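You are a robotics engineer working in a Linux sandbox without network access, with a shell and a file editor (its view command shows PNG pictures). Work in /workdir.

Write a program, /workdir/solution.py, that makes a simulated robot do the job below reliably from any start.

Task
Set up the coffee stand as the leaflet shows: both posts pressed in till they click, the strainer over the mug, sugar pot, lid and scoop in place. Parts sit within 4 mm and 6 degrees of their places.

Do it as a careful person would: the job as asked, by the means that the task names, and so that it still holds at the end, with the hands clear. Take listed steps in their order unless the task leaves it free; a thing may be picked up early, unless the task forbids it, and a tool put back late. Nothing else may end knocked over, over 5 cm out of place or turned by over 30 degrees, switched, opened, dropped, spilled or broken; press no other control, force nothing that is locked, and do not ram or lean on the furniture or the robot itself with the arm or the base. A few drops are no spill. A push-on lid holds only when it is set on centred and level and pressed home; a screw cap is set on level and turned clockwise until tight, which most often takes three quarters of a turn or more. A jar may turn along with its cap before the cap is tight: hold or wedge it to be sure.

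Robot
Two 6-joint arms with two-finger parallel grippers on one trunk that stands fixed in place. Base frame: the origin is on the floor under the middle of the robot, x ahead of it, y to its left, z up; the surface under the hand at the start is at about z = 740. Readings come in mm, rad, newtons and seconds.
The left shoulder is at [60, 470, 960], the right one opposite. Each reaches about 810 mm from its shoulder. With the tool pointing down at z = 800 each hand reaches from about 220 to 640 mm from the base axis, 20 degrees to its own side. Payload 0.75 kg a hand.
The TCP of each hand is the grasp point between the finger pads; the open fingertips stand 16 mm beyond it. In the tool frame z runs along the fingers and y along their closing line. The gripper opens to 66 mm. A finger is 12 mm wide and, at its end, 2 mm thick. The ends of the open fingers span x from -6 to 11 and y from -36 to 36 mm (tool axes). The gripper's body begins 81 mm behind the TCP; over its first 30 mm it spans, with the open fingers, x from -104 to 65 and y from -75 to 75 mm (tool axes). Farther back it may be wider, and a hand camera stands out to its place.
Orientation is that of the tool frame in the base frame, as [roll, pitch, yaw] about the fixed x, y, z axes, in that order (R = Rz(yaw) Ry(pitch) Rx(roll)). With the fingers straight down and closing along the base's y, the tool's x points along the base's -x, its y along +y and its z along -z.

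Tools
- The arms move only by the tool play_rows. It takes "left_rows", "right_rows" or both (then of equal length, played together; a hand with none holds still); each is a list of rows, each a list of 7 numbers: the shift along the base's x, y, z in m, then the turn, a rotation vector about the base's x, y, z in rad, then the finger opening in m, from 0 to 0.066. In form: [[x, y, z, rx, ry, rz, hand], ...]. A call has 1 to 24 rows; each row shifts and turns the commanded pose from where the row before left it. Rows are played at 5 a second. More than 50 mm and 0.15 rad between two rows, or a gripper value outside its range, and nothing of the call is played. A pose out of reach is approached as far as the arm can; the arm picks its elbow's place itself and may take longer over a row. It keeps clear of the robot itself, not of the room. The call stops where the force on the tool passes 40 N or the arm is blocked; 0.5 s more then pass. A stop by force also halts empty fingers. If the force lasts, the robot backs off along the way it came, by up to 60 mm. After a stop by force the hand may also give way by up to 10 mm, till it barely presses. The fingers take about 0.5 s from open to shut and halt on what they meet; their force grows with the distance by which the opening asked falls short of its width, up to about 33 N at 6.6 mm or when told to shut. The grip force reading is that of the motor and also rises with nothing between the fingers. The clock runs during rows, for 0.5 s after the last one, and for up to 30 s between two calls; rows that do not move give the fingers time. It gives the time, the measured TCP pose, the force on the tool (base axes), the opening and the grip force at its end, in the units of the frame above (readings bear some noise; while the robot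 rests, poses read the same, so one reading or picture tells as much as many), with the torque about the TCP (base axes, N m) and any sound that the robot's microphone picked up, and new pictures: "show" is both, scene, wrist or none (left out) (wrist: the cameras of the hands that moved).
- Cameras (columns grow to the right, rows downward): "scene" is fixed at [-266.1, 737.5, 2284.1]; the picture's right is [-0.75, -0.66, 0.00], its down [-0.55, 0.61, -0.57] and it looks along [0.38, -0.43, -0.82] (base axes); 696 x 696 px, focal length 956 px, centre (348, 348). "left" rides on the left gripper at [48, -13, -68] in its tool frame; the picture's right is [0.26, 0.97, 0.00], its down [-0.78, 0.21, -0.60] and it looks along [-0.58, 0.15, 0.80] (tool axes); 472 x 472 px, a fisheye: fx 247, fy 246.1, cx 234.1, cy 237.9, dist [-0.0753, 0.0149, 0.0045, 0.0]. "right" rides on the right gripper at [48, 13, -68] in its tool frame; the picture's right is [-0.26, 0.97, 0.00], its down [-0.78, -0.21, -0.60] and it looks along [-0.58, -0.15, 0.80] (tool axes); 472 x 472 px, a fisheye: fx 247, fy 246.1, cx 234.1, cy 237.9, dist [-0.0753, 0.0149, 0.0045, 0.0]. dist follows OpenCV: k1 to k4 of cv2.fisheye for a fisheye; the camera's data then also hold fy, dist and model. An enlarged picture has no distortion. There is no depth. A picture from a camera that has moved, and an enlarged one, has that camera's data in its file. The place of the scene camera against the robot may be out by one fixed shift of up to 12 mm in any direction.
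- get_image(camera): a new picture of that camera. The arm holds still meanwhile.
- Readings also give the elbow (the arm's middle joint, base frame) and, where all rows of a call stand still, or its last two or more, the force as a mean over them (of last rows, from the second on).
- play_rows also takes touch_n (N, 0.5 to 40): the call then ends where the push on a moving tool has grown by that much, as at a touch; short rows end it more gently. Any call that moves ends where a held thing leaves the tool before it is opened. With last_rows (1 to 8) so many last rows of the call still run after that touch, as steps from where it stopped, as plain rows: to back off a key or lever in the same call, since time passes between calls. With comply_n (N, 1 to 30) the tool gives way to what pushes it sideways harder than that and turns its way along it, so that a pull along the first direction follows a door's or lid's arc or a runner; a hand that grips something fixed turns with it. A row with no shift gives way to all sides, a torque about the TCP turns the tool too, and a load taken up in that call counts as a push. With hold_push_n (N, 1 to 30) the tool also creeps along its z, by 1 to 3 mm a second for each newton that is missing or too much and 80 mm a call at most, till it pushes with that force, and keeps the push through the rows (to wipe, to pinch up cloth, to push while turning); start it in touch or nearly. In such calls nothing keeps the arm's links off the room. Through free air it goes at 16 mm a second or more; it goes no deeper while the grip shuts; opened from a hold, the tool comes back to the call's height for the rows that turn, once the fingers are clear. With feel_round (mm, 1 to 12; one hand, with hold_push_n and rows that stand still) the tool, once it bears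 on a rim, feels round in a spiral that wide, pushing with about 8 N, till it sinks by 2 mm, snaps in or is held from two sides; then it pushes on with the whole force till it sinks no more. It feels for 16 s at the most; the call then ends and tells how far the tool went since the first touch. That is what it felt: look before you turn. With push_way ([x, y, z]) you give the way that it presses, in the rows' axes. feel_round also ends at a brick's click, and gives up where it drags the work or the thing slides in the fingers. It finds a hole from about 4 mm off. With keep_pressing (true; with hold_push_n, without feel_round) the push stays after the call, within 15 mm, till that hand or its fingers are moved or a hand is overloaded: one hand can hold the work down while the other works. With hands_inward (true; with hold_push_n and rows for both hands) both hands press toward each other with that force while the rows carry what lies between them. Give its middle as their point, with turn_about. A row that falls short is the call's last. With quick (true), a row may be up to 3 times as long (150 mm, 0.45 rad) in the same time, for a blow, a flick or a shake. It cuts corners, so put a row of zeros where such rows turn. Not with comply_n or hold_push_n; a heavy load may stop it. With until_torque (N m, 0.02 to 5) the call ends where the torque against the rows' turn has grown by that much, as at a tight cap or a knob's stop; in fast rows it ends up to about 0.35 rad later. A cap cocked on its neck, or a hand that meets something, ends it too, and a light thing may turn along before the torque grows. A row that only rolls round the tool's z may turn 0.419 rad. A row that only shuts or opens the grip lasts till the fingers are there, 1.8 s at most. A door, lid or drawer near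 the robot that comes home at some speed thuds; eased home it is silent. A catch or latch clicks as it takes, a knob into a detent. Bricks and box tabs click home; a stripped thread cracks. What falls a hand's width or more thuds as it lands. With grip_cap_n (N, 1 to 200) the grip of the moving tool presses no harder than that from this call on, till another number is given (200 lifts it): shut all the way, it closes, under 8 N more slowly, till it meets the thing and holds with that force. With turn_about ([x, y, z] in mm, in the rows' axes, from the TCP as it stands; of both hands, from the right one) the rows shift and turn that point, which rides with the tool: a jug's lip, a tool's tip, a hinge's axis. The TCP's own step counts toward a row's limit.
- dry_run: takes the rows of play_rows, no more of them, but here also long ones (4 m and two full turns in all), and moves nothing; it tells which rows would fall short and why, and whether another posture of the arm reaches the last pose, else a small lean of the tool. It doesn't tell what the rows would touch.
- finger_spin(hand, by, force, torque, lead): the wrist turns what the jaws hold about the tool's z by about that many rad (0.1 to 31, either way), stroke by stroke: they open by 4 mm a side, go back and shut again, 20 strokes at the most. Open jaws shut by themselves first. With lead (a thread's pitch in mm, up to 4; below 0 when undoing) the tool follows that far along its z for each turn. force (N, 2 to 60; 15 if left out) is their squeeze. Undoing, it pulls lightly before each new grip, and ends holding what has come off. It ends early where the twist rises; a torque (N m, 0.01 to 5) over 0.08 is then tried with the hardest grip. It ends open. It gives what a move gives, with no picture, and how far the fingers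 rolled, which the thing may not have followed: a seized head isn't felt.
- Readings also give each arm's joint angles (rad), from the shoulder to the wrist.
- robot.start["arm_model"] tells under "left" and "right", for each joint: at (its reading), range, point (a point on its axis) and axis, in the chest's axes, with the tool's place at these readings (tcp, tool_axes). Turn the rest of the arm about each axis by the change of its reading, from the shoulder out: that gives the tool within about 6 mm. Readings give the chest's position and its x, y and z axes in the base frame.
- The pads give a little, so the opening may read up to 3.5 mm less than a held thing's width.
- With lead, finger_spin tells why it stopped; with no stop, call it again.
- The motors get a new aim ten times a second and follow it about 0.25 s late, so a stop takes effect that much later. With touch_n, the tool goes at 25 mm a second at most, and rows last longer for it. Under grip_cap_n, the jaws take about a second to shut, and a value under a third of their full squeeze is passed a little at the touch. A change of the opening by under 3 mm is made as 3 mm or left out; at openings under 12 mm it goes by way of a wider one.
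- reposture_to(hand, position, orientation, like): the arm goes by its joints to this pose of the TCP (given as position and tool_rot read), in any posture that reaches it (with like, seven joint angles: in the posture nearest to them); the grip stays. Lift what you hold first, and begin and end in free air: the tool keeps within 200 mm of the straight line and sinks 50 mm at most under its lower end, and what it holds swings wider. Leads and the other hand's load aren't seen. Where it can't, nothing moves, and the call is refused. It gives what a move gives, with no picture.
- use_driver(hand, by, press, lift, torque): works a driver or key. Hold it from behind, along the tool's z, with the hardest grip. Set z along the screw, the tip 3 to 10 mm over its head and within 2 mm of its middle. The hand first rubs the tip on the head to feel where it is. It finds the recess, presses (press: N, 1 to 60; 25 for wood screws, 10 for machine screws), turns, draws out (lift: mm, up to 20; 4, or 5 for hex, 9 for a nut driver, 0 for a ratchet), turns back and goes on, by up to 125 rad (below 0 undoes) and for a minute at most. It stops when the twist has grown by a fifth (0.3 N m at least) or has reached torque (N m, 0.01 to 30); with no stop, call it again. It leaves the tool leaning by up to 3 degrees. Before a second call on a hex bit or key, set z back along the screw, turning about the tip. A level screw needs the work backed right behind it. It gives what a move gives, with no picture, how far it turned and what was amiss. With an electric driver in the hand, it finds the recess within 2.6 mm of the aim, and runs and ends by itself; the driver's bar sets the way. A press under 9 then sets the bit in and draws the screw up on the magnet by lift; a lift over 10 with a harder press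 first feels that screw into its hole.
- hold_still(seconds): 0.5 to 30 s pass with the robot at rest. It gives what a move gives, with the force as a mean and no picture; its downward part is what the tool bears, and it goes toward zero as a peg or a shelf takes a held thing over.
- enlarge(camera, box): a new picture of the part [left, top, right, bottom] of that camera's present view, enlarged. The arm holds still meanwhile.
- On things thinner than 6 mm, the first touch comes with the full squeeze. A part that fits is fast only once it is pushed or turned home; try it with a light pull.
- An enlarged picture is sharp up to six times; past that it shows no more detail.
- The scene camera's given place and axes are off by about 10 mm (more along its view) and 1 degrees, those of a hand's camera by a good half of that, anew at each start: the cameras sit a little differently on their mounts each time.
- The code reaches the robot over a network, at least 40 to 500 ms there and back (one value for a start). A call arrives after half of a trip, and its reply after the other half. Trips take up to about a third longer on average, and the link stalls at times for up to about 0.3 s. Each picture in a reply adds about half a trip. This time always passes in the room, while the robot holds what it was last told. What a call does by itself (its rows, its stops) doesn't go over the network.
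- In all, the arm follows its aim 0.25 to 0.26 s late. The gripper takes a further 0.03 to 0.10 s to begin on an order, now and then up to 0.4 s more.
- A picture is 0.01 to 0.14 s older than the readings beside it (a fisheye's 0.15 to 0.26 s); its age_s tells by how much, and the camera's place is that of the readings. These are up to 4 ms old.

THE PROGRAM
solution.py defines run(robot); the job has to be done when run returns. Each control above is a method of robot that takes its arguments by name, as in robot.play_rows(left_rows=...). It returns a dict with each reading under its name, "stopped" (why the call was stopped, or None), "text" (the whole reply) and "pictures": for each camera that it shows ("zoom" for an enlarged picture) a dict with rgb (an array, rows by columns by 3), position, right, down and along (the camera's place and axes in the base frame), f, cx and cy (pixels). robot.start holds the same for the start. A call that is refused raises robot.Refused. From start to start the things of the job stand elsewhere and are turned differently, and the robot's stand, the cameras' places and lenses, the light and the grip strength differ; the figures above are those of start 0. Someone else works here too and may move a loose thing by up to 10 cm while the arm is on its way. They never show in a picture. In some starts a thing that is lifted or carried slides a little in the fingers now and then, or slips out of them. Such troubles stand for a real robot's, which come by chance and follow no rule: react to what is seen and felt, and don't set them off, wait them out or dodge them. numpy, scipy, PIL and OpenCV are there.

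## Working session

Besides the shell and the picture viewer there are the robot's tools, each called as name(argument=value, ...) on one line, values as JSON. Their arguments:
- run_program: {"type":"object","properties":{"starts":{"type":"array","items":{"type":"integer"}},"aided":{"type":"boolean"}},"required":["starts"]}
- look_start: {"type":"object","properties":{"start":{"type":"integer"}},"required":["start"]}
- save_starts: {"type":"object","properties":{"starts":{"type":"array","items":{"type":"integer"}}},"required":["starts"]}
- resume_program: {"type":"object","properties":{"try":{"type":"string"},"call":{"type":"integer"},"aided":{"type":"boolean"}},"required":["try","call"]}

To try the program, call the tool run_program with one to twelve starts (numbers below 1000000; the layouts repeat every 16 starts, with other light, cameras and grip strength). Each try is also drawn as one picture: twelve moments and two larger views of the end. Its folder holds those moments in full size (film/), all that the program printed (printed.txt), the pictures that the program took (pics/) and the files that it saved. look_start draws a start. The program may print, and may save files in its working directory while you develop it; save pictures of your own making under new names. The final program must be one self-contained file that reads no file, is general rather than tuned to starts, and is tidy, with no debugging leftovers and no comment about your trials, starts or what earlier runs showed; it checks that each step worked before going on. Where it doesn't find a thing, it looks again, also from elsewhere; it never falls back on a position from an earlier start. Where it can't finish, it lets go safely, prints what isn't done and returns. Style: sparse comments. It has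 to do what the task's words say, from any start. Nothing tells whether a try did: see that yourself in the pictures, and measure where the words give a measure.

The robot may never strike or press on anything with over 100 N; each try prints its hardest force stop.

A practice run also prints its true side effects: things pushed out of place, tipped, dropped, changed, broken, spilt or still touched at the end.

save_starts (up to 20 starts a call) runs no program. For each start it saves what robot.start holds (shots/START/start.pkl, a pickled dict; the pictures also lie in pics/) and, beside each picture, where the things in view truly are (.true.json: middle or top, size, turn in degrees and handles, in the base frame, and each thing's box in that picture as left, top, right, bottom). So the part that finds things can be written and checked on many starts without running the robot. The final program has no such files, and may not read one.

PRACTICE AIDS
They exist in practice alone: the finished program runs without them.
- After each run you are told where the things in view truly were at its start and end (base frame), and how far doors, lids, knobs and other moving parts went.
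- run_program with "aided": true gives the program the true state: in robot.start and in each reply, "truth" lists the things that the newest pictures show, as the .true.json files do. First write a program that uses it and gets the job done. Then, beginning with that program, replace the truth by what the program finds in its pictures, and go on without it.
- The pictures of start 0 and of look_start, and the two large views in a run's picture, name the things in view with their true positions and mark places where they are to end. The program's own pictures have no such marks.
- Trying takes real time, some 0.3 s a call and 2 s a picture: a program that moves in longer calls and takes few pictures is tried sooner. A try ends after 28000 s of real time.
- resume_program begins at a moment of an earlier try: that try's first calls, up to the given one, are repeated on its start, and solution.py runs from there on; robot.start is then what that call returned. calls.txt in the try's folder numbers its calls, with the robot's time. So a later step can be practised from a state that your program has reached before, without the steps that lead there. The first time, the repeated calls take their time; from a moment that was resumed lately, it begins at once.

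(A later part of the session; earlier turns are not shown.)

```bash
cd /workdir && cat src/d_view.py src/e_arm.py
```

```text
# ---------------------------------------------------------------- pictures

PAINT_TONES = np.array([[0, -0.21, 0.08], [-0.5, 0.42, -0.35], [-0.1, 0.17, -0.42], [-0.7, 1.1, -0.05], [0, 0, -0.04],
                        [-1.6, -0.04, 0], [-1.1, -0.25, 0.45], [-1.5, 0.3, -0.25], [-0.2, -0.17, 0.08], [-0.4, 0.08, -0.12]])


def step_up(x, lo, hi):
    return np.clip((x - lo) / (hi - lo), 0, 1)


def tones(rgb):
    """Log brightness, log red/green and log blue/green."""
    log = np.log(rgb + 8)
    return np.stack([np.log((rgb.mean(-1) + 8) / 170), log[..., 0] - log[..., 1], log[..., 2] - log[..., 1]], -1)


def paint_scores(rgb):
    """How well each colour suits each paint, from 0 to 1."""
    L, a, b = np.moveaxis(tones(rgb), -1, 0)
    warm = a - b
    yellow = step_up(-b - 0.25 * a, -0.02, 0.1)
    S = np.empty(L.shape + (10,), np.float32)
    S[..., TABLE] = step_up(-warm, -0.06, 0.08) * step_up(-b, -0.5, -0.35) * step_up(L, -1.7, -1.2)
    S[..., WOOD] = step_up(a, 0.03, 0.2) * np.maximum(yellow, step_up(-a, -0.4, -0.25)) * step_up(a + 0.55 * b, 0.0, 0.08)
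    S[..., PINE] = step_up(-b, 0.05, 0.2) * step_up(a, -0.05, 0.04) * step_up(-a - 0.55 * b, -0.08, 0.02)
    S[..., RED] = step_up(a, 0.1, 0.5) * (1 - yellow * step_up(-a, -1.1, -0.8))
    S[..., WHITE] = step_up(warm, -0.26, -0.12) * step_up(-warm, -0.4, -0.25) * step_up(L, -1.2, -0.8)
    S[..., BLACK] = step_up(-np.abs(warm), -0.45, -0.25) * step_up(-L, 0.55, 1.0)
    S[..., NAVY] = step_up(b, 0.17, 0.3) * step_up(-L, 0.2, 0.5)
    S[..., HOLE] = step_up(-L, 0.5, 1.0)
    S[..., STEEL] = 0.5
    S[..., SHADE] = step_up(warm, -0.2, -0.08) * step_up(-warm, -0.6, -0.4)
    return S


class View:
    """An enlarged picture from a hand camera, whose pose (x right, y down, z ahead) follows the calibration."""

    def __init__(self, picture, arm):
        self.arm, self.q, self.opening = arm, arm.q.copy(), arm.opening
        self.f, self.centre = picture["f"], np.array([picture["cx"], picture["cy"]])
        self.raw = picture["rgb"]
        self.size = len(self.raw)
        self.develop()
        self.locate()

    def develop(self):
        self.rgb = cv2.GaussianBlur(self.raw.astype(np.float32), (0, 0), 0.7) * np.float32(self.arm.white)
        self.S = paint_scores(self.rgb)

    def locate(self):
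        self.tool = self.arm.tool_at(self.q)
        self.T = self.tool @ self.arm.camera

    @property
    def eye(self):
        return self.T[:3, 3]

    def project(self, P):
        C = (P - self.eye) @ self.T[:3, :3]
        return self.centre + self.f * C[..., :2] / np.maximum(C[..., 2:], 1.0)

    def rays(self, uv):
        uv = (np.asarray(uv, float) - self.centre) / self.f
        return unit(np.c_[uv, np.ones(len(uv))]) @ self.T[:3, :3].T

    def on_plane(self, uv, z):
        D = self.rays(uv)
        return self.eye + D * ((z - self.eye[2]) / np.minimum(D[:, 2], -0.05))[:, None]

    def inside(self, uv, margin=2):
        return ((uv > margin) & (uv < self.size - margin)).all(-1)

    def sample(self, uv):
        uv = (uv - 0.5).astype(np.float32)
        return cv2.remap(self.rgb, uv[..., 0], uv[..., 1], cv2.INTER_LINEAR, borderMode=cv2.BORDER_REPLICATE)

    def score(self, uv, paint):
        ij = np.clip(uv.astype(int), 0, self.size - 1)
        return self.S[ij[..., 1], ij[..., 0], paint]


class Outline:
    """The edges of a body that a view should show, with the paint on either side of each."""

    def __init__(self, view, parts, T, others=(), pixels=6.0, margin=2):
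        self.view = view
        local_eye = apply(inv(T), view.eye)
        gap = np.min([norm(local_eye - apply(p.at, p.mid)) for p in parts])
        self.step = float(np.clip(pixels * gap / view.f, 0.8, 8))
        L, W = edge_points(parts, local_eye, self.step)
        P = apply(T, L)
        uv = view.project(P)
        along = view.project(P + 0.1 * W @ T[:3, :3].T) - uv
        keep = view.inside(uv, margin) & ((P - view.eye) @ view.T[:3, 2] > 10)
        self.id = np.flatnonzero(keep)
        L, P, uv, n = L[keep], P[keep], uv[keep], unit(along[keep])[:, ::-1] * [1, -1]
        depth = np.linalg.norm(P - view.eye, axis=1)
        off = n * np.clip(0.3 * view.f / depth, 0.4, 1.2)[:, None]
        hits = cast([(parts, T)] + list(others), view.eye, view.rays(np.vstack([uv - off, uv + off])))
        t, paint, normal, owner = (h.reshape(2, len(P), *h.shape[1:]) for h in hits)
        t = np.minimum(t, 1e4)
        seen = ((owner == 0) & (np.abs(t - depth) < 4)).any(0) & (t > depth - 4).all(0)
        seen &= ~((owner > 0) & (t < depth - 1)).any(0)
        crease = np.abs((normal[0] * normal[1]).sum(1)) < 0.9
        jump = np.abs(t[0] - t[1]) > 4
        differ = paint[0] != paint[1]
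        keep = seen & (differ | crease | jump)
        self.id, self.L, self.uv, self.n, self.paint = self.id[keep], L[keep], uv[keep], n[keep], paint[:, keep]
        self.own = owner[:, keep] == 0
        self.outward = self.own[0] * 1.0 - self.own[1]
        self.bold = differ[keep]
        self.weight = np.where(differ, 1.0, np.where(jump, 0.45, 0.25))[keep]

    def __len__(self):
        return len(self.L)

    def search(self, reach):
        """The three likeliest edges across each point: their offsets in pixels and their strengths."""
        s = np.arange(-reach - 3, reach + 4.0)
        uv = self.uv[:, None] + self.n[:, None] * s[:, None]
        side = self.n[:, None, ::-1] * [1.3, -1.3]
        F = (self.view.sample(uv) + self.view.sample(uv + side) + self.view.sample(uv - side)) / 3
        G = F[:, 4:-2] - F[:, 2:-4]
        grey = G.mean(2)
        grad = np.sqrt(0.5 * grey ** 2 + 1.5 * ((G - grey[..., None]) ** 2).sum(2))
        change = tones(F[:, 5:-1]) - tones(F[:, 1:-5])
        expected = PAINT_TONES[self.paint[1]] - PAINT_TONES[self.paint[0]]
        cue = expected * np.where(np.isin(self.paint, (BLACK, HOLE, NAVY)).any(0)[:, None], 1, [0.1, 1, 1])
        agree = (change * unit(cue)[:, None]).sum(2)
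        gate = np.where(self.bold[:, None], 0.1 + 0.9 * step_up(agree, -0.04, 0.08), 1)
        S = paint_scores(F)
        k = np.arange(len(self))
        first, second = S[k, :, self.paint[0]], S[k, :, self.paint[1]]
        for own, suits in zip(self.own, (np.maximum(first[:, :-6], first[:, 1:-5]),
                                         np.maximum(second[:, 6:], second[:, 5:-1]))):
            gate = gate * np.where(own[:, None], 0.4 + 0.6 * suits, 0.6 + 0.4 * suits)
        mid, before, after = grad[:, 1:-1], grad[:, :-2], grad[:, 2:]
        peak = (mid >= before) & (mid > after) & self.view.inside(uv[:, 4:-4], 1)
        sharp = mid / (F[:, 4:-4].mean(2) + 30)
        power = peak * gate[:, 1:-1] * sharp ** 2 / (sharp ** 2 + 0.04 ** 2) * (0.6 + 0.4 * step_up(sharp, 0, 0.25))
        where = s[4:-4] + 0.5 * (before - after) / np.minimum(before - 2 * mid + after, -1e-6)
        best = np.argsort(-power, axis=1)[:, :3]
        self.found, self.power = where[k[:, None], best], power[k[:, None], best]

    def match(self, T, sigma, swell=0.0):
        """Distance from each point of the body at T to its likeliest edge, and the trust in that edge."""
        now = ((self.view.project(apply(T, self.L)) - self.uv) * self.n).sum(1) + swell * self.outward
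        miss = self.found - now[:, None]
        trust = self.power / (1 + (miss / sigma) ** 2) ** 2
        k = np.arange(len(self)), trust.argmax(1)
        return miss[k], trust[k] * self.weight

    def slopes(self, T):
        P = apply(T, self.L)
        C = (P - self.view.eye) @ self.view.T[:3, :3]
        g = np.c_[self.n, -(self.n * C[:, :2]).sum(1) / C[:, 2]] * self.view.f / C[:, 2:] @ self.view.T[:3, :3].T
        return np.c_[g, np.cross(P - T[:3, 3], g), self.outward]

    def overlap(self, shifts, gap):
        """For each shift in the picture, how well the paints on both sides of the edges agree."""
        k = np.flatnonzero(self.bold)
        k = k[::len(k) // 150 + 1]
        if len(k) < 5:
            return np.zeros(len(shifts))
        total = 0
        for i, sign in ((0, -1), (1, 1)):
            uv = self.uv[k] + shifts[:, None]
            here = self.view.score(uv + sign * gap * self.n[k], self.paint[i, k])
            there = self.view.score(uv - sign * gap * self.n[k], self.paint[i, k])
            counts = np.where(self.own[i, k], 1.0, 0.4) * self.view.inside(uv)
            total = total + ((here - 0.6 * there) * counts).mean(1)
        return total / 1.4


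class Fit:
    """A pose with its covariance. Quality is the share of the outline found; that has cover points and a length in mm."""

    def __init__(self, T, cov=None, quality=0.0, cover=0.0, step=0.0):
        self.T, self.cov, self.quality, self.cover, self.length = T, cov, quality, cover, cover * step


def slide(view, parts, T, others, reach, margin=2):
    """Moves the body across the picture, by up to reach mm, to where its colours agree best."""
    outline = Outline(view, parts, T, others, margin=margin)
    if len(outline) < 8:
        return T, 0.0
    middle = apply(T, outline.L.mean(0))
    depth = (middle - view.eye) @ view.T[:3, 2]
    span = reach * view.f / depth
    best = np.zeros(2)
    for stride, count in ((max(span / 12, 1.5), 12), (max(span / 36, 1.0), 3)):
        grid = np.arange(-count, count + 1) * stride
        shifts = best + np.stack(np.meshgrid(grid, grid), -1).reshape(-1, 2)
        shifts = shifts[np.linalg.norm(shifts, axis=1) < span * 1.1 + 2]
        scores = outline.overlap(shifts, max(2.0, 0.8 * stride)) - 0.03 * (shifts ** 2).sum(1) / span ** 2
        best = shifts[scores.argmax()]
    ray = view.rays([view.project(middle) + best])[0]
    return shifted(T, view.eye + ray * norm(middle - view.eye) - middle), scores.max()


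def refine(view, parts, T, prior, cov, others, reaches=(12, 7, 4)):
    """The pose whose outline lies best on the view's edges; the prior with its covariance holds it back.

    Light makes outlines swell or shrink by a pixel or so. That is fitted too, lest it be taken for nearness."""
    stiff, swell = block_diag(np.linalg.inv(cov), 1 / 0.7 ** 2), 0.0
    for reach in reaches:
        outline = Outline(view, parts, T, others)
        if len(outline) < 6:
            return Fit(T)
        outline.search(reach)
        for sigma in np.geomspace(reach * 0.7, max(1.0, reach * 0.25), 6):
            miss, trust = outline.match(T, sigma, swell)
            J = outline.slopes(T)
            trust = trust * min(1.0, 150 / len(outline)) / (0.6 * sigma) ** 2
            info = stiff + J.T @ (J * trust[:, None])
            step = np.linalg.solve(info, stiff @ np.r_[between(T, prior), -swell] + J.T @ (miss * trust))
            T, swell = nudged(T, step[:6]), float(np.clip(swell + step[6], -1.5, 1.5))
    miss, trust = outline.match(T, 2.0, swell)
    weight = outline.weight ** 2
    found = np.minimum(trust / outline.weight / 0.45, 1) * (np.abs(miss) < 2)
    return Fit(T, np.linalg.inv(info)[:6, :6], found @ weight / weight.sum(), weight.sum(), outline.step)


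# ---------------------------------------------------------------- the arms

UPPER, CRANK, FORE, HAND = math.hypot(60, 300), math.atan2(60, 300), 300.0, 199.7
LOW = np.array([-2.9, -1.7, 0.42, -2.6, 0.25, -2.9])
HIGH = np.array([2.9, 1.17, 2.95, 2.6, 2.13, 2.9])
PARK = np.array([-0.1, -0.3, 1.6, 0, 1.84, 0])
SPRINGS = np.array([130, 265, 220, 100, 130, 100]) * 1000.0
OPEN = 66.0
METRES = np.array([1000, 1000, 1000, 1, 1, 1])
CAMERAS = {"left": pose(rotv([-0.5442, -0.4184, 1.2639]), (47.7, -12.7, -67.7)),
           "right": pose(rotv([-0.4485, -0.5823, 1.7589]), (47.6, 12.6, -68.0))}
FISHEYE = np.array([[247, 0, 234.1], [0, 246.1, 237.9], [0, 0, 1]]), np.array([-0.0753, 0.0149, 0.0045, 0])


class Setback(Exception):
    """A step did not go as planned."""


class Replan(Setback):
    """Things are not where the plan took them to be."""


class Lost(Setback):
    """A thing has gone from its place or from the hand."""

    def __init__(self, thing):
        super().__init__("the %s is not where it was" % thing.name)
        self.thing = thing


def camera_of(picture):
    U, _, V = np.linalg.svd(np.array([picture["right"], picture["down"], picture["along"]]).T)
    return pose(U @ V, picture["position"])


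class Arm:
    """One arm. Joint vectors are as the motors read them; tool_at and solve give and take true poses."""

    def __init__(self, robot, side):
        self.robot, self.side = robot, side
        self.sign = -1 if side == "left" else 1
        self.shoulder = np.array([60, -470.0 * self.sign, 960])
        self.offsets, self.camera, self.white = np.zeros(6), CAMERAS[side], np.ones(3)
        self.held, self.grip, self.width = None, OPEN, 0.0
        self.trim, self.way, self.bias = np.zeros((2, 6)), np.zeros(6), np.zeros(6)
        self.note(robot.start)
        self.set_aim(self.q + self.lag(self.q)[0])
        lens = inv(self.read) @ camera_of(robot.start["pictures"][side])
        self.lens = lens if norm(between(lens, self.camera)[:3]) > 2.2 else self.camera

    def frames(self, q):
        """The axes of the six joints, a point on each, and the tool's pose."""
        waist = rot_z(self.sign * q[0])
        elbow = self.shoulder + waist @ rot_y(q[1] + CRANK)[:, 2] * UPPER
        fore = waist @ rot_y(q[1] + q[2])
        wrist = elbow + FORE * fore[:, 2]
        rolled = fore @ rot_z(self.sign * q[3])
        R = rolled @ rot_y(q[4]) @ rot_z(self.sign * q[5])
        axes = np.array([self.sign * Z, waist[:, 1], waist[:, 1], self.sign * fore[:, 2], rolled[:, 1], self.sign * R[:, 2]])
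        return axes, np.array([self.shoulder, self.shoulder, elbow, wrist, wrist, wrist]), pose(R, wrist + HAND * R[:, 2])

    def forward(self, q):
        return self.frames(q)[2]

    def inverse(self, T):
        """Joint angles for one pose or many; NaN where the wrist cannot get there."""
        W = T[..., :3, 3] - HAND * T[..., :3, 2] - self.shoulder
        turn, out = np.arctan2(W[..., 1], W[..., 0]), np.hypot(W[..., 0], W[..., 1])
        far = np.hypot(out, W[..., 2])
        cos = (UPPER ** 2 + far ** 2 - FORE ** 2) / (2 * UPPER * far)
        upper = np.arctan2(out, W[..., 2]) - np.arccos(np.where(np.abs(cos) < 1, cos, np.nan))
        fore = np.arctan2(out - UPPER * np.sin(upper), W[..., 2] - UPPER * np.cos(upper))
        c, s, cf, sf = np.cos(turn), np.sin(turn), np.cos(fore), np.sin(fore)
        M = np.stack([c * cf, s * cf, -sf, -s, c, 0 * c, c * sf, s * sf, cf], -1).reshape(T[..., :3, :3].shape) @ T[..., :3, :3]
        return np.stack([self.sign * turn, upper - CRANK, fore - upper + CRANK,
                         self.sign * np.arctan2(M[..., 1, 2], M[..., 0, 2]), np.arccos(np.clip(M[..., 2, 2], -1, 1)),
                         self.sign * np.arctan2(M[..., 2, 1], -M[..., 2, 0])], -1)

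    def tool_at(self, q):
        return self.forward(q + self.offsets)

    def solve(self, T):
        return self.inverse(T) - self.offsets

    def jacobian(self, q, point):
        axes, origins, _ = self.frames(q + self.offsets)
        return np.vstack([np.cross(axes, point - origins).T, axes.T])

    @property
    def tool(self):
        return self.tool_at(self.q)

    def note(self, reply):
        side = self.side
        self.read = pose(Rotation.from_euler("xyz", reply[side + "_tool_rot"]).as_matrix(), reply[side + "_position"])
        self.q = self.inverse(nudged(self.read, self.bias))
        if np.isnan(self.q).any():
            self.q = np.delete(reply[side + "_joint angles"], 2)
        self.opening = max(0.0, float(reply[side + "_opening"]))
        self.force = np.array(reply.get(side + "_mean force", reply[side + "_contact_force"]), float)  # dbg
        if self.held and self.held.kind is POST and any(sound in str(reply.get("heard")) for sound in ("snap", "click")):
            self.held.fast = True
        return reply

    def call(self, tool, **arguments):
        try:
            return getattr(self.robot, tool)(**arguments)
        except self.robot.Refused as refusal:
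            raise Setback("the %s arm refused: %s" % (self.side, refusal)) from refusal

    def lag(self, q):
        """How far the aim leads a joint at rest under gravity, and the width of its friction to either side."""
        upper, fore, out = math.sin(q[1] + CRANK), math.sin(q[1] + q[2]), self.forward(np.r_[0, q[1:]])[0, 2]
        sag = [0, 2 - 17.5 * upper - 16.5 * fore - 1.6 * out, -1.5 - 3 * fore - 4.6 * out,
               8 * math.sin(q[3]) * math.sin(q[4]), -1 - 2 * out, 0]
        return np.array(sag) / 1000, np.array([2.3, 5.2 + 10.5 * upper + 7.7 * fore, 5.3, 2, 2.5, 2]) / 1000

    def lead(self, q, way):
        sag, friction = self.lag(q)
        up, down = self.trim
        return sag + way * friction + ((1 + way) * up + (1 - way) * down) / 2

    def set_aim(self, q):
        self.aim, self.command = q.copy(), self.forward(q)

    def row(self, T):
        """The row that takes the commanded pose to T."""
        step = np.round(between(self.command, T) / METRES, 4)
        self.command = nudged(self.command, step * METRES)
        return [*step, self.grip / 1000]

    def send(self, aims, rest=0, **options):
        """Plays the aims, one to a row, and then some still rows."""
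        if not np.isfinite(aims).all():
            raise Setback("the %s arm cannot reach that far" % self.side)
        rows = []
        for aim in aims:
            count, steps = 0, [np.full(6, np.inf)]
            while max(max(norm(s[:3]) / 49, norm(s[3:]) / 0.148) for s in steps) > 1:
                count += 1
                poses = [self.forward(q) for q in np.linspace(self.aim, aim, count + 1)]
                steps = [between(A, B) for A, B in zip(poses, poses[1:])]
            rows += [self.row(T) for T in poses[1:]]
            self.aim = aim
        rows += [[0, 0, 0, 0, 0, 0, self.grip / 1000]] * rest
        for first in range(0, len(rows), 24):
            reply = self.note(self.call("play_rows", **{self.side + "_rows": rows[first:first + 24]}, **options))
            stopped = reply["stopped"] or "out of reach" * ("out of reach" in reply["text"])
            if stopped:
                self.set_aim(self.q)
            if self.held and ("left the tool" in stopped or self.opening < 0.4 * self.width):
                raise Lost(self.held)
            if stopped:
                return stopped
        return None

    def head(self, dq):
        """Notes which way each joint turns last."""
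        self.way = np.where(np.abs(dq) > 0.0005, np.sign(dq), self.way)

    def follow(self, path, speed=40.0, rest=0, **options):
        """Goes along the joint path, easing in and out, with sag and friction made up for."""
        path = np.array([self.q] + list(path))
        if not np.isfinite(path).all():
            raise Setback("the %s arm cannot reach that far" % self.side)
        poses = [self.forward(q) for q in path]
        steps = [between(A, B) for A, B in zip(poses, poses[1:])]
        length = np.r_[0, np.cumsum([max(norm(s[:3]), 320 * norm(s[3:]), 1e-6) for s in steps])]
        count = math.ceil(length[-1] / speed)
        pace = np.minimum(1, 0.4 * np.minimum(np.arange(1, count + 3), np.arange(count + 2, 0, -1))) if count > 1 else [1]
        marks = np.r_[0, np.cumsum(pace)] / np.sum(pace) * length[-1]
        points = np.array([np.interp(marks, length, joint) for joint in path.T]).T
        aims = []
        for last, q in zip(points, points[1:]):
            self.head(q - last)
            aims.append(q + self.lead(q, self.way))
        return self.send(aims, rest, **options)

    def learn(self, goal, rate):
        """Trims the lead by what a move in free air fell short."""
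        share = np.where(np.outer([1, -1], self.way) < 0, [0.6, 0.6, 0.9, 1, 1, 1], 1)
        self.trim += share * np.clip(goal - self.q, -0.025, 0.025) * rate

    def go(self, path, speed=40.0, rest=2, **options):
        stopped = self.follow(path, speed, rest, **options)
        if stopped:
            raise Setback("the %s arm stopped: %s" % (self.side, stopped))
        self.learn(path[-1], 0.5 if rest > 1 else 0)

    def line(self, T, start=None, step=15.0):
        """Joints along the straight way to T."""
        start = self.tool if start is None else start
        d = between(start, T)
        count = math.ceil(max(norm(d[:3]) / step, norm(d[3:]) / 0.08, 1))
        return self.solve(np.array([nudged(start, d * k / count) for k in range(1, count + 1)]))

    def glide(self, T, speed=12.0, rest=3, **options):
        path = self.line(T)
        if not within(path).all():
            raise Setback("the %s arm cannot reach that far" % self.side)
        self.go(path, speed, rest, **options)

    def inch(self, point, move, learn=0.7):
        """Shifts a point, given in the tool frame, by a short way. The wrist's joints stick, so they stay as they are."""
        dq = np.r_[np.linalg.solve(self.jacobian(self.q, apply(self.tool, point))[:3, :3], move), 0, 0, 0]
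        goal = self.q + dq
        self.head(dq)
        if not self.send(np.linspace(self.q, goal, math.ceil(norm(move) / 3) + 1) + self.lead(goal, self.way), 3):
            self.learn(goal, learn)

    def settle(self, T, point=(0, 0, 0), near=0.7, tilt=0.015):
        """Brings the tool to T, and then the point, given in the tool frame, closer still."""
        for _ in range(3):
            miss = between(self.tool, T)
            if norm(miss[:3]) > 7 or norm(miss[3:]) > tilt:
                self.glide(T)
        for _ in range(3):
            miss = apply(T, point) - apply(self.tool, point)
            if norm(miss * [1, 1, 0.5]) > near:
                self.inch(point, miss)

    def close_in(self, T, point=(0, 0, 0), learn=0.0):
        """The last few millimetres to T. Nothing is to be learnt from a move that may end in a touch."""
        self.inch(point, apply(T, point) - apply(self.tool, point), learn)

    def relax(self):
        """Takes the strain out of the joints, so that the hand stays where it is when it lets go."""
        self.send([self.q + self.lead(self.q, np.zeros(6))], 1)

    def press(self, T, point, force, rows=4, rest=2):
        """Aims past T by as much as the joints give when the point pushes with that force."""
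        q = self.solve(T)
        give = self.jacobian(q, apply(T, point))[:3].T @ force / SPRINGS
        return self.send(np.linspace(self.aim, q + give + self.lead(q, np.sign(give)), rows + 1)[1:], rest)

    def resync(self, q):
        """Goes to q by its joints, which also makes the aim known exactly."""
        T = self.forward(q)
        self.note(self.call("reposture_to", hand=self.side, position=list(T[:3, 3]), like=list(np.insert(q, 2, 0)),
                            orientation=list(Rotation.from_matrix(T[:3, :3]).as_euler("xyz"))))
        self.set_aim(q)

    def set_grip(self, opening, rest=2, **options):
        self.grip = float(np.clip(opening, 0, OPEN))
        return self.send([], rest, **options)

    def shoot(self, points=None):
        """An enlarged picture that takes in the points, or a wide one."""
        low, high = (95, 45), (375, 285)
        if points is not None:
            C = apply(inv(self.tool @ self.camera), points)
            C[:, 2] = np.maximum(C[:, 2], 0.35 * np.linalg.norm(C, axis=1))
            uv = cv2.fisheye.distortPoints((C[:, :2] / C[:, 2:])[None], *FISHEYE)[0]
            low = np.clip(uv.min(0), [85, 30], [330, 300])
            high = np.clip(uv.max(0), low + 60, [390, 360])
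        picture = self.call("enlarge", camera=self.side, box=[int(v) for v in (*low, *high)])["pictures"]["zoom"]
        T = camera_of(picture) @ inv(self.lens)
        self.q, self.bias = self.inverse(T), between(self.read, T)
        return View(picture, self)


def within(q, margin=0.0):
    return ((q > LOW + margin) & (q < HIGH - margin)).all(-1)
```

```bash
cd /workdir && sed -n 1,330p src/f_world.py
```

```text
# ---------------------------------------------------------------- what is where

ARM_DOUBT = np.r_[np.array([1.0, 0.9, 0.9, 2, 2, 2.2]) * DEG, 5, 5, 5, np.full(3, 0.45 * DEG)]
LYING, FALLEN, LEANING = (8, 8, 1, 0.01, 0.01, 0.2), (8, 8, 2, 0.08, 0.08, 0.2), (13, 13, 13, 0.22, 0.22, 0.22)
HANGING = pose(p=(0, 0, TABLE_Z + BEAKER_TOP))
TABLE_TONE = np.array([130, 160, 173])


class Thing:
    """A part or an obstacle. T is its pose in the room or, while it is held, in the tool's frame."""

    def __init__(self, name, kind, slot):
        self.name, self.kind, self.slot = name, kind, slice(slot, slot + 6)
        self.T, self.rest, self.holder = None, None, None
        self.support, self.seat, self.depth, self.grip = None, None, 0.0, None
        self.last, self.goal, self.quality = None, None, 0.0
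        self.fast, self.astray, self.tight = False, False, False

    @property
    def pose(self):
        return self.holder.tool @ self.T if self.holder else self.T

    @property
    def middle(self):
        return apply(self.pose, self.kind.mid)

    @property
    def cloud(self):
        return apply(self.pose, self.kind.cloud)

    @property
    def done(self):
        return bool(self.goal) and self.goal.holds(self, 6 if self.fast else 3.5) and self.fast == self.goal.clicks

    def level(self):
        """Lays it on its rest, which fixes its height and tilt."""
        if self.rest is not None:
            self.T = flat_pose(*self.T[:2, 3], 0, yaw_of(self.T @ inv(self.rest))) @ self.rest


class World:
    """A Kalman filter over both arms' calibration and the poses of all things."""

    def __init__(self, arms):
        self.arms = arms
        kinds = dict(base=BASE, leaflet=LEAFLET, block=BLOCK, beaker=BEAKER, rest=REST, mug=MUG, pot=POT, lid=LID,
                     scoop=SCOOP, post_a=POST, post_b=POST, yoke=YOKE, strainer=STRAINER)
        self.things = [Thing(name, kind, 24 + 6 * k) for k, (name, kind) in enumerate(kinds.items())]
        vars(self).update({thing.name: thing for thing in self.things})
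        self.parts, self.posts = self.things[5:], [self.post_a, self.post_b]
        self.P = np.diag(np.r_[ARM_DOUBT, ARM_DOUBT, np.ones(6 * len(kinds))] ** 2)

    def known(self, *but):
        return [thing for thing in self.things if thing.T is not None and thing not in but]

    @contextlib.contextmanager
    def supposing(self):
        """Undoes afterwards all that is learnt meanwhile."""
        states = [(owner, dict(vars(owner))) for owner in (self, *self.arms, *self.things)]
        self.P = self.P.copy()
        yield
        for owner, state in states:
            vars(owner).update(state)

    def room(self, *but):
        return Room(np.vstack([PLATFORM.cloud] + [thing.cloud for thing in self.known(*but) if not thing.holder]))

    def tie(self, index, H, sigmas):
        """Makes these states follow H times the others, give or take sigmas."""
        rows = H @ self.P
        own = rows @ H.T + np.diag(np.square(sigmas))
        self.P[index], self.P[:, index] = rows, rows.T
        self.P[index, index] = own

    def put(self, thing, T, doubt=(3, 3, 3, 0.03, 0.03, 0.05), rest=None, holder=None, support=None, by=None):
        """Sets a pose anew; the doubt counts against its support, or against the arm by which it is known."""
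        thing.T, thing.rest, thing.holder, thing.support = T, rest, holder, support
        thing.seat = inv(support.T) @ T if support else None
        H = np.zeros((6, len(self.P)))
        if support:
            H[:, support.slot] = np.eye(6)
            H[:3, support.slot][:, 3:] = np.cross(np.eye(3), T[:3, 3] - support.T[:3, 3]).T
        elif by:
            first = 12 * self.arms.index(by)
            H[:, first:first + 6] = by.jacobian(by.q, T[:3, 3])
        self.tie(thing.slot, H, doubt)

    def slacken(self, thing, by):
        """Leaves room for a thing to have shifted and turned: a held one between the pads."""
        A = np.eye(6)
        A[:3, 3:] = np.cross(np.eye(3), thing.T[:3, 3] * bool(thing.holder)).T
        self.P[thing.slot, thing.slot] += A @ np.diag(np.square(by)) @ A.T

    def loosen(self, thing, by=(0.4, 0.4, 0.4, 0.004, 0.004, 0.004)):
        """Leaves room for the arm's own small errors, which change from one posture to the next."""
        if thing.support and thing.support.T is not None:
            play = 0.06 if thing.kind is SCOOP and thing.depth == PEG else 0.01
            self.put(thing, thing.support.T @ thing.seat, (1, 1, 0.5, play, play, 0.03), thing.rest, support=thing.support)
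        self.P[thing.slot, thing.slot] += np.diag(np.square(by))
        if thing.rest is not None:
            thing.level()
            self.tie(slice(thing.slot.start + 2, thing.slot.start + 5), np.zeros((3, len(self.P))), [0.7, 0.004, 0.004])

    def drift(self, arm):
        first = 12 * self.arms.index(arm)
        self.P[first:first + 6, first:first + 6] += np.diag(np.square([0.001, 0.0015, 0.0015, 0.002, 0.002, 0.002]))

    def reseat(self):
        for thing in self.known():
            if thing.support and thing.support.T is not None:
                thing.T = thing.support.pose @ thing.seat

    def slopes(self, view, thing, point):
        """How the thing's pose against the camera changes with the filter's state."""
        H = np.zeros((6, len(self.P)))
        first, R = 12 * self.arms.index(view.arm), view.tool[:3, :3]
        if thing and not thing.holder:
            H[:, first:first + 6] = -view.arm.jacobian(view.q, point)
        H[:3, first + 6:first + 9] = -R
        H[:, first + 9:first + 12] = -np.vstack([np.cross(R.T, point - view.eye).T, R])
        if thing:
            H[:, thing.slot] = np.kron(np.eye(2), R if thing.holder else np.eye(3))
        return H

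    def absorb(self, H, S, change, cov):
        gain = self.P @ H.T @ np.linalg.inv(S)
        self.P = self.P - gain @ (S - cov) @ gain.T
        self.P = (self.P + self.P.T) / 2
        step = gain @ change
        for arm, x in zip(self.arms, step[:24].reshape(2, 12)):
            arm.offsets, arm.camera = arm.offsets + x[:6], nudged(arm.camera, x[6:])
        for thing in self.known():
            thing.T = nudged(thing.T, step[thing.slot])

    def scenery(self, view, *but):
        """The bodies that may hide a thing or show behind it."""
        bodies = [(fingers(round(view.opening, 1)), view.tool), (PLATFORM.shape, np.eye(4))]
        for thing in self.known(*but):
            if not thing.holder or thing.holder is view.arm:
                bodies.append((thing.kind.shape, view.tool @ thing.T if thing.holder else thing.T))
        return bodies

    def sight_fingers(self, view):
        """Calibrates the camera's place on the hand."""
        view.locate()
        H = self.slopes(view, None, view.tool[:3, 3])
        S = H @ self.P @ H.T + np.diag(np.square([0.15, 0.15, 0.15, 0.004, 0.004, 0.004]))
        tips, fits = fingers(round(view.opening, 1), 0, 30), []
        depth = math.sqrt(view.T[:3, 2] @ S[:3, :3] @ view.T[:3, 2])
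        for k in (-1.6, -0.8, 0, 0.8, 1.6) if depth > 1 else (0,):
            T = shifted(view.tool, view.T[:3, 2] * k * depth)
            if depth > 1:
                T = slide(view, tips, T, [], 4 * depth)[0]
            for reaches in ((14, 8), (5, 3)):
                fit = refine(view, tips, T, view.tool, S, [(fingers(round(view.opening, 1), 30), T)], reaches)
                T = fit.T
            fits.append(fit)
        fit = max(fits, key=lambda f: f.quality)
        if fit.quality > 0.45:
            self.absorb(H, S, between(view.tool, fit.T), fit.cov)
        return fit.quality

    def predict(self, view, thing):
        """Where the view should show the thing, the slopes of that, and its covariance."""
        view.locate()
        T = view.tool @ thing.T if thing.holder else thing.T
        H = self.slopes(view, thing, T[:3, 3])
        sight = apply(T, thing.kind.mid) - view.eye
        blur = norm(sight) / view.f
        floor = np.diag(np.square(np.r_[np.full(3, 0.05 + 0.2 * blur), np.full(3, (0.1 + 0.3 * blur) / thing.kind.radius)]))
        floor[:3, :3] += np.outer(sight, sight) * ((0.2 + 0.3 * blur) / thing.kind.radius) ** 2
        return T, H, H @ self.P @ H.T + floor

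    def match(self, view, thing, starts=()):
        """The best fit of the thing near where it is expected."""
        T, _, S = self.predict(view, thing)
        others = self.scenery(view, thing)
        scale = view.f / max(30.0, (apply(T, thing.kind.mid) - view.eye) @ view.T[:3, 2])
        doubt = math.sqrt(np.trace(S[:3, :3]) / 2 + np.trace(S[3:, 3:]) * norm(thing.kind.mid) ** 2 / 3)
        starts = list(starts) or [T]
        if doubt * scale > 4:
            starts.append(slide(view, thing.kind.shape, starts[0], others, 3 * doubt)[0])
        reaches = (22, 12, 7, 4) if doubt * scale > 8 else (12, 7, 4) if doubt * scale > 2 else (7, 4, 3)
        fits = [refine(view, thing.kind.shape, start, T, S, others, reaches) for start in starts]
        return max(fits, key=lambda f: f.quality * min(1.0, f.cover / 25))

    def sight(self, view, thing, starts=(), least=0.5, gate=40):
        """Takes in what the view shows of the thing. True: seen. False: not where it was. None: hidden."""
        if not thing.holder:
            self.loosen(thing)
        fit = self.match(view, thing, starts)
        if fit.quality < 0.8 and fit.cover >= 12 and not starts:
            before, level = self.P.copy(), thing.rest is not None
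            self.slacken(thing, (3, 3, 1, 0.005, 0.005, 0.06) if level else (2, 2, 2, 0.04, 0.04, 0.06))
            second = self.match(view, thing)
            if second.quality > max(fit.quality + 0.12, 0.6) and second.cover > 0.7 * fit.cover:
                fit = second
            else:
                self.P = before
        thing.quality = fit.quality
        thing.fit = fit  # dbg
        if fit.cover < 12:
            return None
        T, H, S = self.predict(view, thing)
        change = between(T, fit.T)
        if change @ np.linalg.solve(S, change) > gate:
            if thing.holder or fit.quality < 0.85 or fit.cover < 40:
                return False
            self.P[thing.slot, thing.slot] += np.outer(change, change)
            T, H, S = self.predict(view, thing)
        if fit.quality < least:
            return False
        self.absorb(H, S, change, fit.cov)
        if thing.support and thing.support.T is not None:
            thing.seat = inv(thing.support.T) @ thing.T
        elif thing.astray and thing.rest is None and not thing.holder:
            self.ground(thing)
        self.reseat()
        return True

    def ground(self, thing):
        """A fallen thing that comes near the table touches it."""
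        lowest = thing.cloud[thing.cloud[:, 2].argmin()]
        if lowest[2] < TABLE_Z + 11:
            H = np.zeros((1, len(self.P)))
            H[0, thing.slot] = np.r_[Z, np.cross(lowest - thing.T[:3, 3], Z)]
            S = H @ self.P @ H.T + 0.3
            share = S / (S + 1.5)
            self.absorb(H, S, share[0] * (TABLE_Z - lowest[2]), (1 - share) * S)

    def turn_over(self, view, thing):
        """Lays a lying thing the other side up if the view shows it so."""
        def turn():
            thing.T, thing.rest = (None if T is None else T @ pose(rot_z(PI)) for T in (thing.T, thing.rest))

        plain = self.match(view, thing)
        turn()
        if plain.cover < 60 or self.match(view, thing).quality < plain.quality + 0.15:
            turn()

    def aim_handle(self, thing, views):
        """Turns a round thing so that its handle lies where the views show it, and tells how plain that is."""
        yaws = wrap(np.arange(72) * 5 * DEG)
        spine = np.vstack([apply(part.at, np.outer([0.4, 1, 1.6], part.mid)) for part in thing.kind.handle])
        spine = np.vstack([spine @ rot_z(yaw).T for yaw in yaws])
        score = np.zeros(len(yaws))
        for view in views:
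            T = self.predict(view, thing)[0]
            P = apply(T, spine)
            uv, far = view.project(P), np.linalg.norm(P - view.eye, axis=1)
            clear = cast([(thing.kind.shape[:1], T)] + self.scenery(view, thing), view.eye, unit(P - view.eye))[0] > far - 2
            ij = np.clip(uv.astype(int), 0, view.size - 1)
            value = (view.score(uv, thing.kind.handle[0].paint[0]) - 0.3) * clear * view.inside(uv)
            value *= np.where(value > 0, self.unexplained(view, thing)[ij[:, 1], ij[:, 0]], 1)
            score += value.reshape(len(yaws), -1).mean(1)
        score = (2 * score + np.roll(score, 1) + np.roll(score, -1)) / 4
        if score.max() > score[0] + 0.12:
            thing.T = thing.T @ pose(rot_z(yaws[score.argmax()]))
            thing.seat = inv(thing.support.T) @ thing.T if thing.support else None
            axis = np.r_[0, 0, 0, thing.T[:3, 2]]
            self.P[thing.slot, thing.slot] += np.outer(axis, axis) * 0.1 ** 2
        return score.max()

    def unexplained(self, view, thing):
        """For each pixel, how far no known thing accounts for it (0 to 1)."""
        view.locate()
        grid = np.arange(2, view.size, 4.0)
        uv = np.stack(np.meshgrid(grid, grid), -1).reshape(-1, 2)
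        bodies = self.scenery(view, thing)
        _, paint, _, owner = cast(bodies, view.eye, view.rays(uv))
        ground = view.on_plane(uv, TABLE_Z + 20)
        blind = (owner == 0) | (owner == 1) | (np.abs(ground[:, 0] - 560) > 440) | (np.abs(ground[:, 1] + 50) > 720)
        blind |= np.isin(owner, [k for k, (shape, _) in enumerate(bodies) if shape is LEAFLET.shape])

        def spread(mask):
            mask = cv2.dilate(mask.reshape(len(grid), -1).astype(np.uint8), np.ones((3, 3), np.uint8))
            return cv2.resize(mask, (view.size, view.size), interpolation=cv2.INTER_NEAREST)

        taken = spread(blind).astype(np.float32)
        for p in set(paint[owner > 1]):
            suits = view.S[..., p] if p != STEEL else 1 - view.S[..., [WOOD, PINE, RED]].max(-1)
            taken = np.maximum(taken, spread((paint == p) & (owner > 1)) * cv2.dilate(suits, np.ones((3, 3), np.uint8)))
        return 1 - taken

    def candidates(self, view, thing, rests, near=None, count=3):
        """The best few poses, all unlike, at which the thing's colours lie on unexplained pixels, as (score, pose)."""
        if not rests:
            return []
        kind, free, found, best = thing.kind, self.unexplained(view, thing), [], []
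        mask = cv2.morphologyEx((view.S[..., kind.paint] * free > 0.5).astype(np.uint8), cv2.MORPH_CLOSE, np.ones((5, 5)))
        _, _, stats, centres = cv2.connectedComponentsWithStats(mask)
        for k, rest in itertools.product(np.argsort(-stats[1:, 4])[:5] + 1, rests):
            spot = view.on_plane(centres[k:k + 1], apply(rest, kind.mid)[2])[0]
            span = kind.radius * view.f / norm(spot - view.eye) / (unit(spot - view.eye) @ view.T[:3, 2]) ** 2
            if 0.03 * span ** 2 + 15 < stats[k, 4] < 25 * span ** 2 and (near is None or norm((spot - near)[:2]) < 200):
                found += correlate(view, free, kind, rest, spot, kind.yaws(rest, 15), span, stats[k])
        for score, T in sorted(found, key=lambda c: -c[0]):
            if len(best) < count and all((np.abs(between(T, U)) > [12, 12, 12, 0.5, 0.5, 0.5]).any() for _, U in best):
                best.append((score, T))
        return best

    def find(self, thing, views, rest, near, least, doubt=LYING):
        """Searches the views for the thing lying so, and takes the best find that scores over least into the filter."""
        best, level = (least, None, None), rest if doubt is LYING else None
        for view in views:
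            for score, T in self.candidates(view, thing, [rest], near):
                if score + 0.95 > best[0]:
                    with self.supposing():
                        self.put(thing, T, doubt, level)
                        fit = self.match(view, thing)
                    best = max(best, (score + fit.quality * min(1.0, fit.cover / 30), fit.T, view), key=lambda b: b[0])
            if best[0] > 1.62:
                break

        def take_in():
            self.put(thing, T, (40, 40, *doubt[2:]), level)
            return self.sight(first, thing, [T], 0.35)

        _, T, first = best
        with self.supposing():
            found = first and take_in()
        if found:
            take_in()
            for view in views:
                if view is not first:
                    self.sight(view, thing)
            if thing.kind.handle:
                self.aim_handle(thing, views)
```

```bash
cd /workdir && sed -n 330,550p src/f_world.py
```

```text
                self.aim_handle(thing, views)
        return bool(found)

    def find_seated(self, thing, views, spots):
        """Tries each of the spots for the thing, and takes it to be in the one that fits best."""
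        def seat(spot):
            self.put(thing, spot.T, (1, 1, 1, 0.02, 0.02, 0.1), support=spot.support)
            thing.depth = spot.depth
            fits = [self.match(view, thing) for view in views]
            return sum(f.quality * f.cover for f in fits) / (10 + sum(f.cover for f in fits))

        with self.supposing():
            scores = [seat(spot) for spot in spots]
        note("  seated", thing.name, np.round(scores, 2).tolist())
        if max(scores, default=0) > 0.62:
            seat(spots[np.argmax(scores)])
        return max(scores, default=0) > 0.62

    def sockets(self, *supports):
        """The free holes of the peg block and of the base that take a post."""
        spots = [Spot(flat_pose(x, 0, BLOCK_TOP - PEG), self.block, PEG) for x in BLOCK_SPOTS]
        spots += [Spot(flat_pose(*hole, BASE_TOP - PEG), self.base, PEG, 0.5) for hole in POST_SPOTS]
        feet = [thing.T[:3, 3] for thing in self.known() if thing.kind in (POST, SCOOP) and not thing.holder]
        return [spot for spot in spots if spot.support in supports and spot.support.T is not None
                and all(norm(spot.T[:3, 3] - foot) > 15 for foot in feet)]

    def look_for(self, thing, views, near=None, least=1.0):
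        """Searches the views for a thing that lies as things of its kind do at first."""
        if thing is self.leaflet:
            return self.find_leaflet(views)
        if thing.astray and thing.rest is None:
            return False
        if thing.kind is POST:
            return self.find_seated(thing, views, self.sockets(self.block))
        if thing is self.strainer:
            return self.find_in_beaker(views, near, least)
        return self.find(thing, views, thing.kind.rests[0], near, least, (8, 8, 8, 0.15, 0.15, 0.2) if thing is self.yoke else LYING)

    def find_in_beaker(self, views, near, least):
        """The beaker's bare steel hardly shows, so it is found by the strainer that hangs in it."""
        self.beaker.T, before = None, self.beaker.T
        found = self.find(self.strainer, views, HANGING, near, least)
        self.beaker.T = before
        if found:
            self.hang_strainer()
        return found

    def hang_strainer(self):
        self.put(self.beaker, flat_pose(*self.strainer.T[:2, 3], TABLE_Z))
        self.strainer.depth = SOCK

    def find_all(self, views):
        """Searches the views for all that is not known yet, the big things first."""
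        for thing in (self.base, self.leaflet, self.block, self.post_a, self.post_b, self.yoke, self.strainer, self.pot,
                      self.lid, self.mug, self.rest, self.scoop):
            if thing.T is None:
                self.look_for(thing, views)

    def find_leaflet(self, views):
        """Tries the tent card's white face at all places along the back of the table."""
        u, v = (a.ravel() for a in np.meshgrid(np.linspace(-0.08, 1.08, 12), np.linspace(-1.08, 1.08, 22)))
        face = np.c_[130 * (u - 1), 210 * v, TABLE_Z + 266 * u]
        sign = np.where((u > 0) & (u < 1) & (np.abs(v) < 1), 1.0, -3.0)
        shifts = np.array(list(itertools.product(range(740, 1000, 15), range(-400, 500, 25), [0])))
        yaws = np.arange(-40, 41, 4) * DEG
        score = np.zeros((len(yaws), len(shifts)))
        for view in views:
            view.locate()
            white = cv2.dilate(view.S[..., WHITE], np.ones((3, 3), np.uint8))
            value = (white - 0.35) * (view.S[..., BLACK] < 0.5)
            for k, yaw in enumerate(yaws):
                uv = view.project(face @ rot_z(yaw).T + shifts[:, None])
                ij = np.clip(uv.astype(int), 0, view.size - 1)
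                score[k] += (value[ij[..., 1], ij[..., 0]] * view.inside(uv)) @ sign
        k, n = np.unravel_index(score.argmax(), score.shape)
        self.leaflet.worth = score.max()  # dbg
        if score.max() > 25:
            self.put(self.leaflet, flat_pose(*shifts[n, :2], TABLE_Z, yaws[k]), rest=LEAFLET.rests[0])
        return self.leaflet.T is not None


class Inquiry:
    """Finds out from several views how a lost part has come to rest: in one of the spots, on the table or anyhow.

    A guess is a pose with its doubt."""

    def __init__(self, world, thing, spots):
        self.world, self.thing, self.spots, self.guess = world, thing, spots, None
        self.rests = thing.kind.rests + [HANGING] * (thing is world.strainer)

    def spot_at(self, T):
        return next((spot for spot in self.spots if norm((spot.T - T)[:3, 3]) < 5 and tilt_of(T) < 0.2), None)

    def rest_at(self, T):
        return next((rest for rest in self.rests if rest[2, :3] @ T[2, :3] > 0.997 and abs(rest[2, 3] - T[2, 3]) < 3), None)

    def share_sunk(self, T):
        """How much of the thing would be within the table, the base or the peg block."""
        P = apply(T, self.thing.kind.cloud)
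        sunk = P[:, 2] < TABLE_Z - 4
        for solid in {self.world.base, self.world.block}.intersection(self.world.known()):
            Q = apply(inv(solid.T), P)
            sunk |= (np.abs(Q - solid.kind.mid) < np.ptp(solid.kind.hull, axis=0) / 2 - 3).all(1)
        return sunk.mean()

    def colour_gain(self, view):
        """By how much the colours within the thing's outline suit it better than what lies behind it."""
        thing = self.thing
        P = thing.cloud[::len(thing.kind.cloud) // 400 + 1]
        uv, rays, others = view.project(P), unit(P - view.eye), self.world.scenery(view, thing)
        _, paint, _, owner = cast([(thing.kind.shape, thing.T)] + others, view.eye, rays)
        gain = view.score(uv, paint) - view.score(uv, cast(others, view.eye, rays)[1])
        return (gain * view.inside(uv) * (owner == 0)).mean()

    def weigh(self, guess, views):
        """Fits a guess to the views. Gives its merit, how strongly each view speaks for it, and the bettered guess."""
        w, thing, votes = self.world, self.thing, {}
        with w.supposing():
            w.put(thing, *guess)
            for view in views * min(2, len(views)):
                fit = w.match(view, thing)
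                T, H, S = w.predict(view, thing)
                change = between(T, fit.T)
                surprise = min(50.0, change @ np.linalg.solve(S, change))
                if fit.quality > 0.3 and fit.cover > 12 and surprise < 50:
                    w.absorb(H, S, change, fit.cov)
                    w.slacken(thing, (0.7, 0.7, 0.7, 0.005, 0.005, 0.005))
                edges = (fit.quality - 0.3 - surprise / 200) * fit.length / (5 * thing.kind.radius)
                votes[view] = edges + 0.5 * self.colour_gain(view)
            T = thing.T
        credit = 0.07 if self.spot_at(T) else 0.07 * (self.rest_at(T) is not None) - self.share_sunk(T)
        return np.mean(list(votes.values())) + credit, list(votes.values()), (T, guess[1])

    def guesses(self, view, close):
        w, thing, kind = self.world, self.thing, self.thing.kind
        heading = rot_z(yaw_of(thing.last.T)) if thing.last else np.eye(3)
        found = [(pose(R, spot.T[:3, 3]), (1.5, 1.5, 1, 0.05, 0.05, 0.15)) for spot in self.spots
                 for R in [spot.T[:3, :3], heading][:1 + bool(kind.fold)] if view.inside(view.project(spot.T[:3, 3]))]
        raised = [shifted(rest, BASE_TOP * Z) for rest in kind.rests + kind.falls]
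        for rests, doubt in ((self.rests, LYING), (kind.falls, FALLEN), (raised, LEANING), (kind.leanings * close, LEANING)):
            found += [(T, doubt) for _, T in w.candidates(view, thing, rests)]
        return found

    def consider(self, views, close):
        """Keeps the guess that suits the views best, new ones being drawn from the first. Gives the views' votes."""
        def ranked(guesses, views):
            return sorted((self.weigh(guess, views) for guess in guesses), key=lambda result: -result[0])

        results = ranked(self.guesses(views[0], close) + [self.guess] * bool(self.guess), views[:1])
        if results and close:
            results = ranked([guess for _, _, guess in results[:5]] + [self.guess] * bool(self.guess), views)
            (T, doubt), mid = results[0][2], self.thing.kind.mid
            twins = [(T @ pose(rotv(PI * axis), mid) @ pose(p=-mid), doubt) for axis in (X, Y, Z)]
            results = sorted(results + ranked(twins, views), key=lambda result: -result[0])
        self.results = results  # dbg
        merit, votes, guess = results[0] if results else (-1, [], None)
        self.guess = guess if merit > 0 else self.guess
        return votes if merit > 0 else []

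    def conclude(self, views):
        w, thing, T = self.world, self.thing, self.guess[0]
        spot, rest, room = self.spot_at(T), self.rest_at(T), w.room()
        w.put(thing, T, (2, 2, 2, 0.05, 0.05, 0.05), None if spot else rest, support=spot and spot.support)
        P = thing.cloud
        buried = (room.heights[room.cells(P)] - P[:, 2]).max()
        thing.depth = spot.depth if spot else min(buried, SOCK) * (buried > 12 and rest is None)
        if thing.rest is HANGING:
            w.hang_strainer()
        for view in views:
            w.sight(view, thing)
        if thing.kind.handle:
            w.aim_handle(thing, views)


def correlate(view, free, kind, rest, spot, yaws, span, blob):
    """Slides the kind's picture, at each yaw, over a blob and gives the best place for each."""
    cell = max(1.0, span / 18)
    half, home = 23, view.project(spot)
    reach = int(min(22, max(blob[2:4]) / 2 / cell * 0.6 + 6 + 10 * (blob[4] < 0.3 * span ** 2)))
    grid = np.arange(-half - reach, half + reach + 1) * cell
    uv = home + np.stack(np.meshgrid(grid, grid), -1)
    ij = np.clip(uv.astype(int), 0, view.size - 1)
    valid = (free[ij[..., 1], ij[..., 0]] * view.inside(uv, 0)).astype(np.float32)
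    S = view.S[ij[..., 1], ij[..., 0]]
    D, found = view.rays(uv[reach:-reach, reach:-reach].reshape(-1, 2)), []

    size = (fft.next_fast_len(len(grid), True),) * 2
    spectra = fft.rfft2(np.moveaxis(np.dstack([S, np.ones_like(valid)]), -1, 0) * valid, size)

    def total(*terms):
        product = sum(spectrum * fft.rfft2(mask.astype(np.float32), size).conj() for spectrum, mask in terms)
        return fft.irfft2(product, size)[:2 * reach + 1, :2 * reach + 1]

    for yaw in yaws:
        T = pose(rot_z(yaw) @ rest[:3, :3])
        T[:3, 3] = spot - T[:3, :3] @ kind.mid
        _, paint, _, owner = cast([(kind.shape, T)], view.eye, D)
        paint = np.where(owner == 0, paint, -1).reshape(2 * half + 1, -1)
        inside = (paint >= 0).astype(np.uint8)
        if inside.sum() < 10:
            continue
        ring = cv2.dilate(inside, np.ones((5, 5), np.uint8)) - inside
        score = total(*[(1.6 * spectra[p] - 0.6 * spectra[-1], paint == p) for p in set(paint[paint >= 0])])
        score /= 0.3 * inside.sum() + 0.7 * total((spectra[-1], inside))
        _, best, _, corner = cv2.minMaxLoc(score - total((spectra[kind.paint], ring)) / ring.sum())
        there = view.on_plane([home + (np.array(corner) - reach) * cell], spot[2])[0]
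        found.append((best, shifted(T, there - spot)))
    return found


def balance_white(arm, views):
    """Scales the camera's colours so that the table has its usual tone."""
    pixels = np.vstack([view.raw[:view.size // 2:4, ::4].reshape(-1, 3) for view in views]).astype(np.float32)
    blue = pixels[(pixels[:, 2] > 1.12 * pixels[:, 0]) & (pixels[:, 2] > 0.92 * pixels[:, 1]) & (pixels[:, 1] > 60)]
    if len(blue) > 500:
        arm.white = TABLE_TONE / np.median(blue, 0)
    for view in views:
        view.develop()
```

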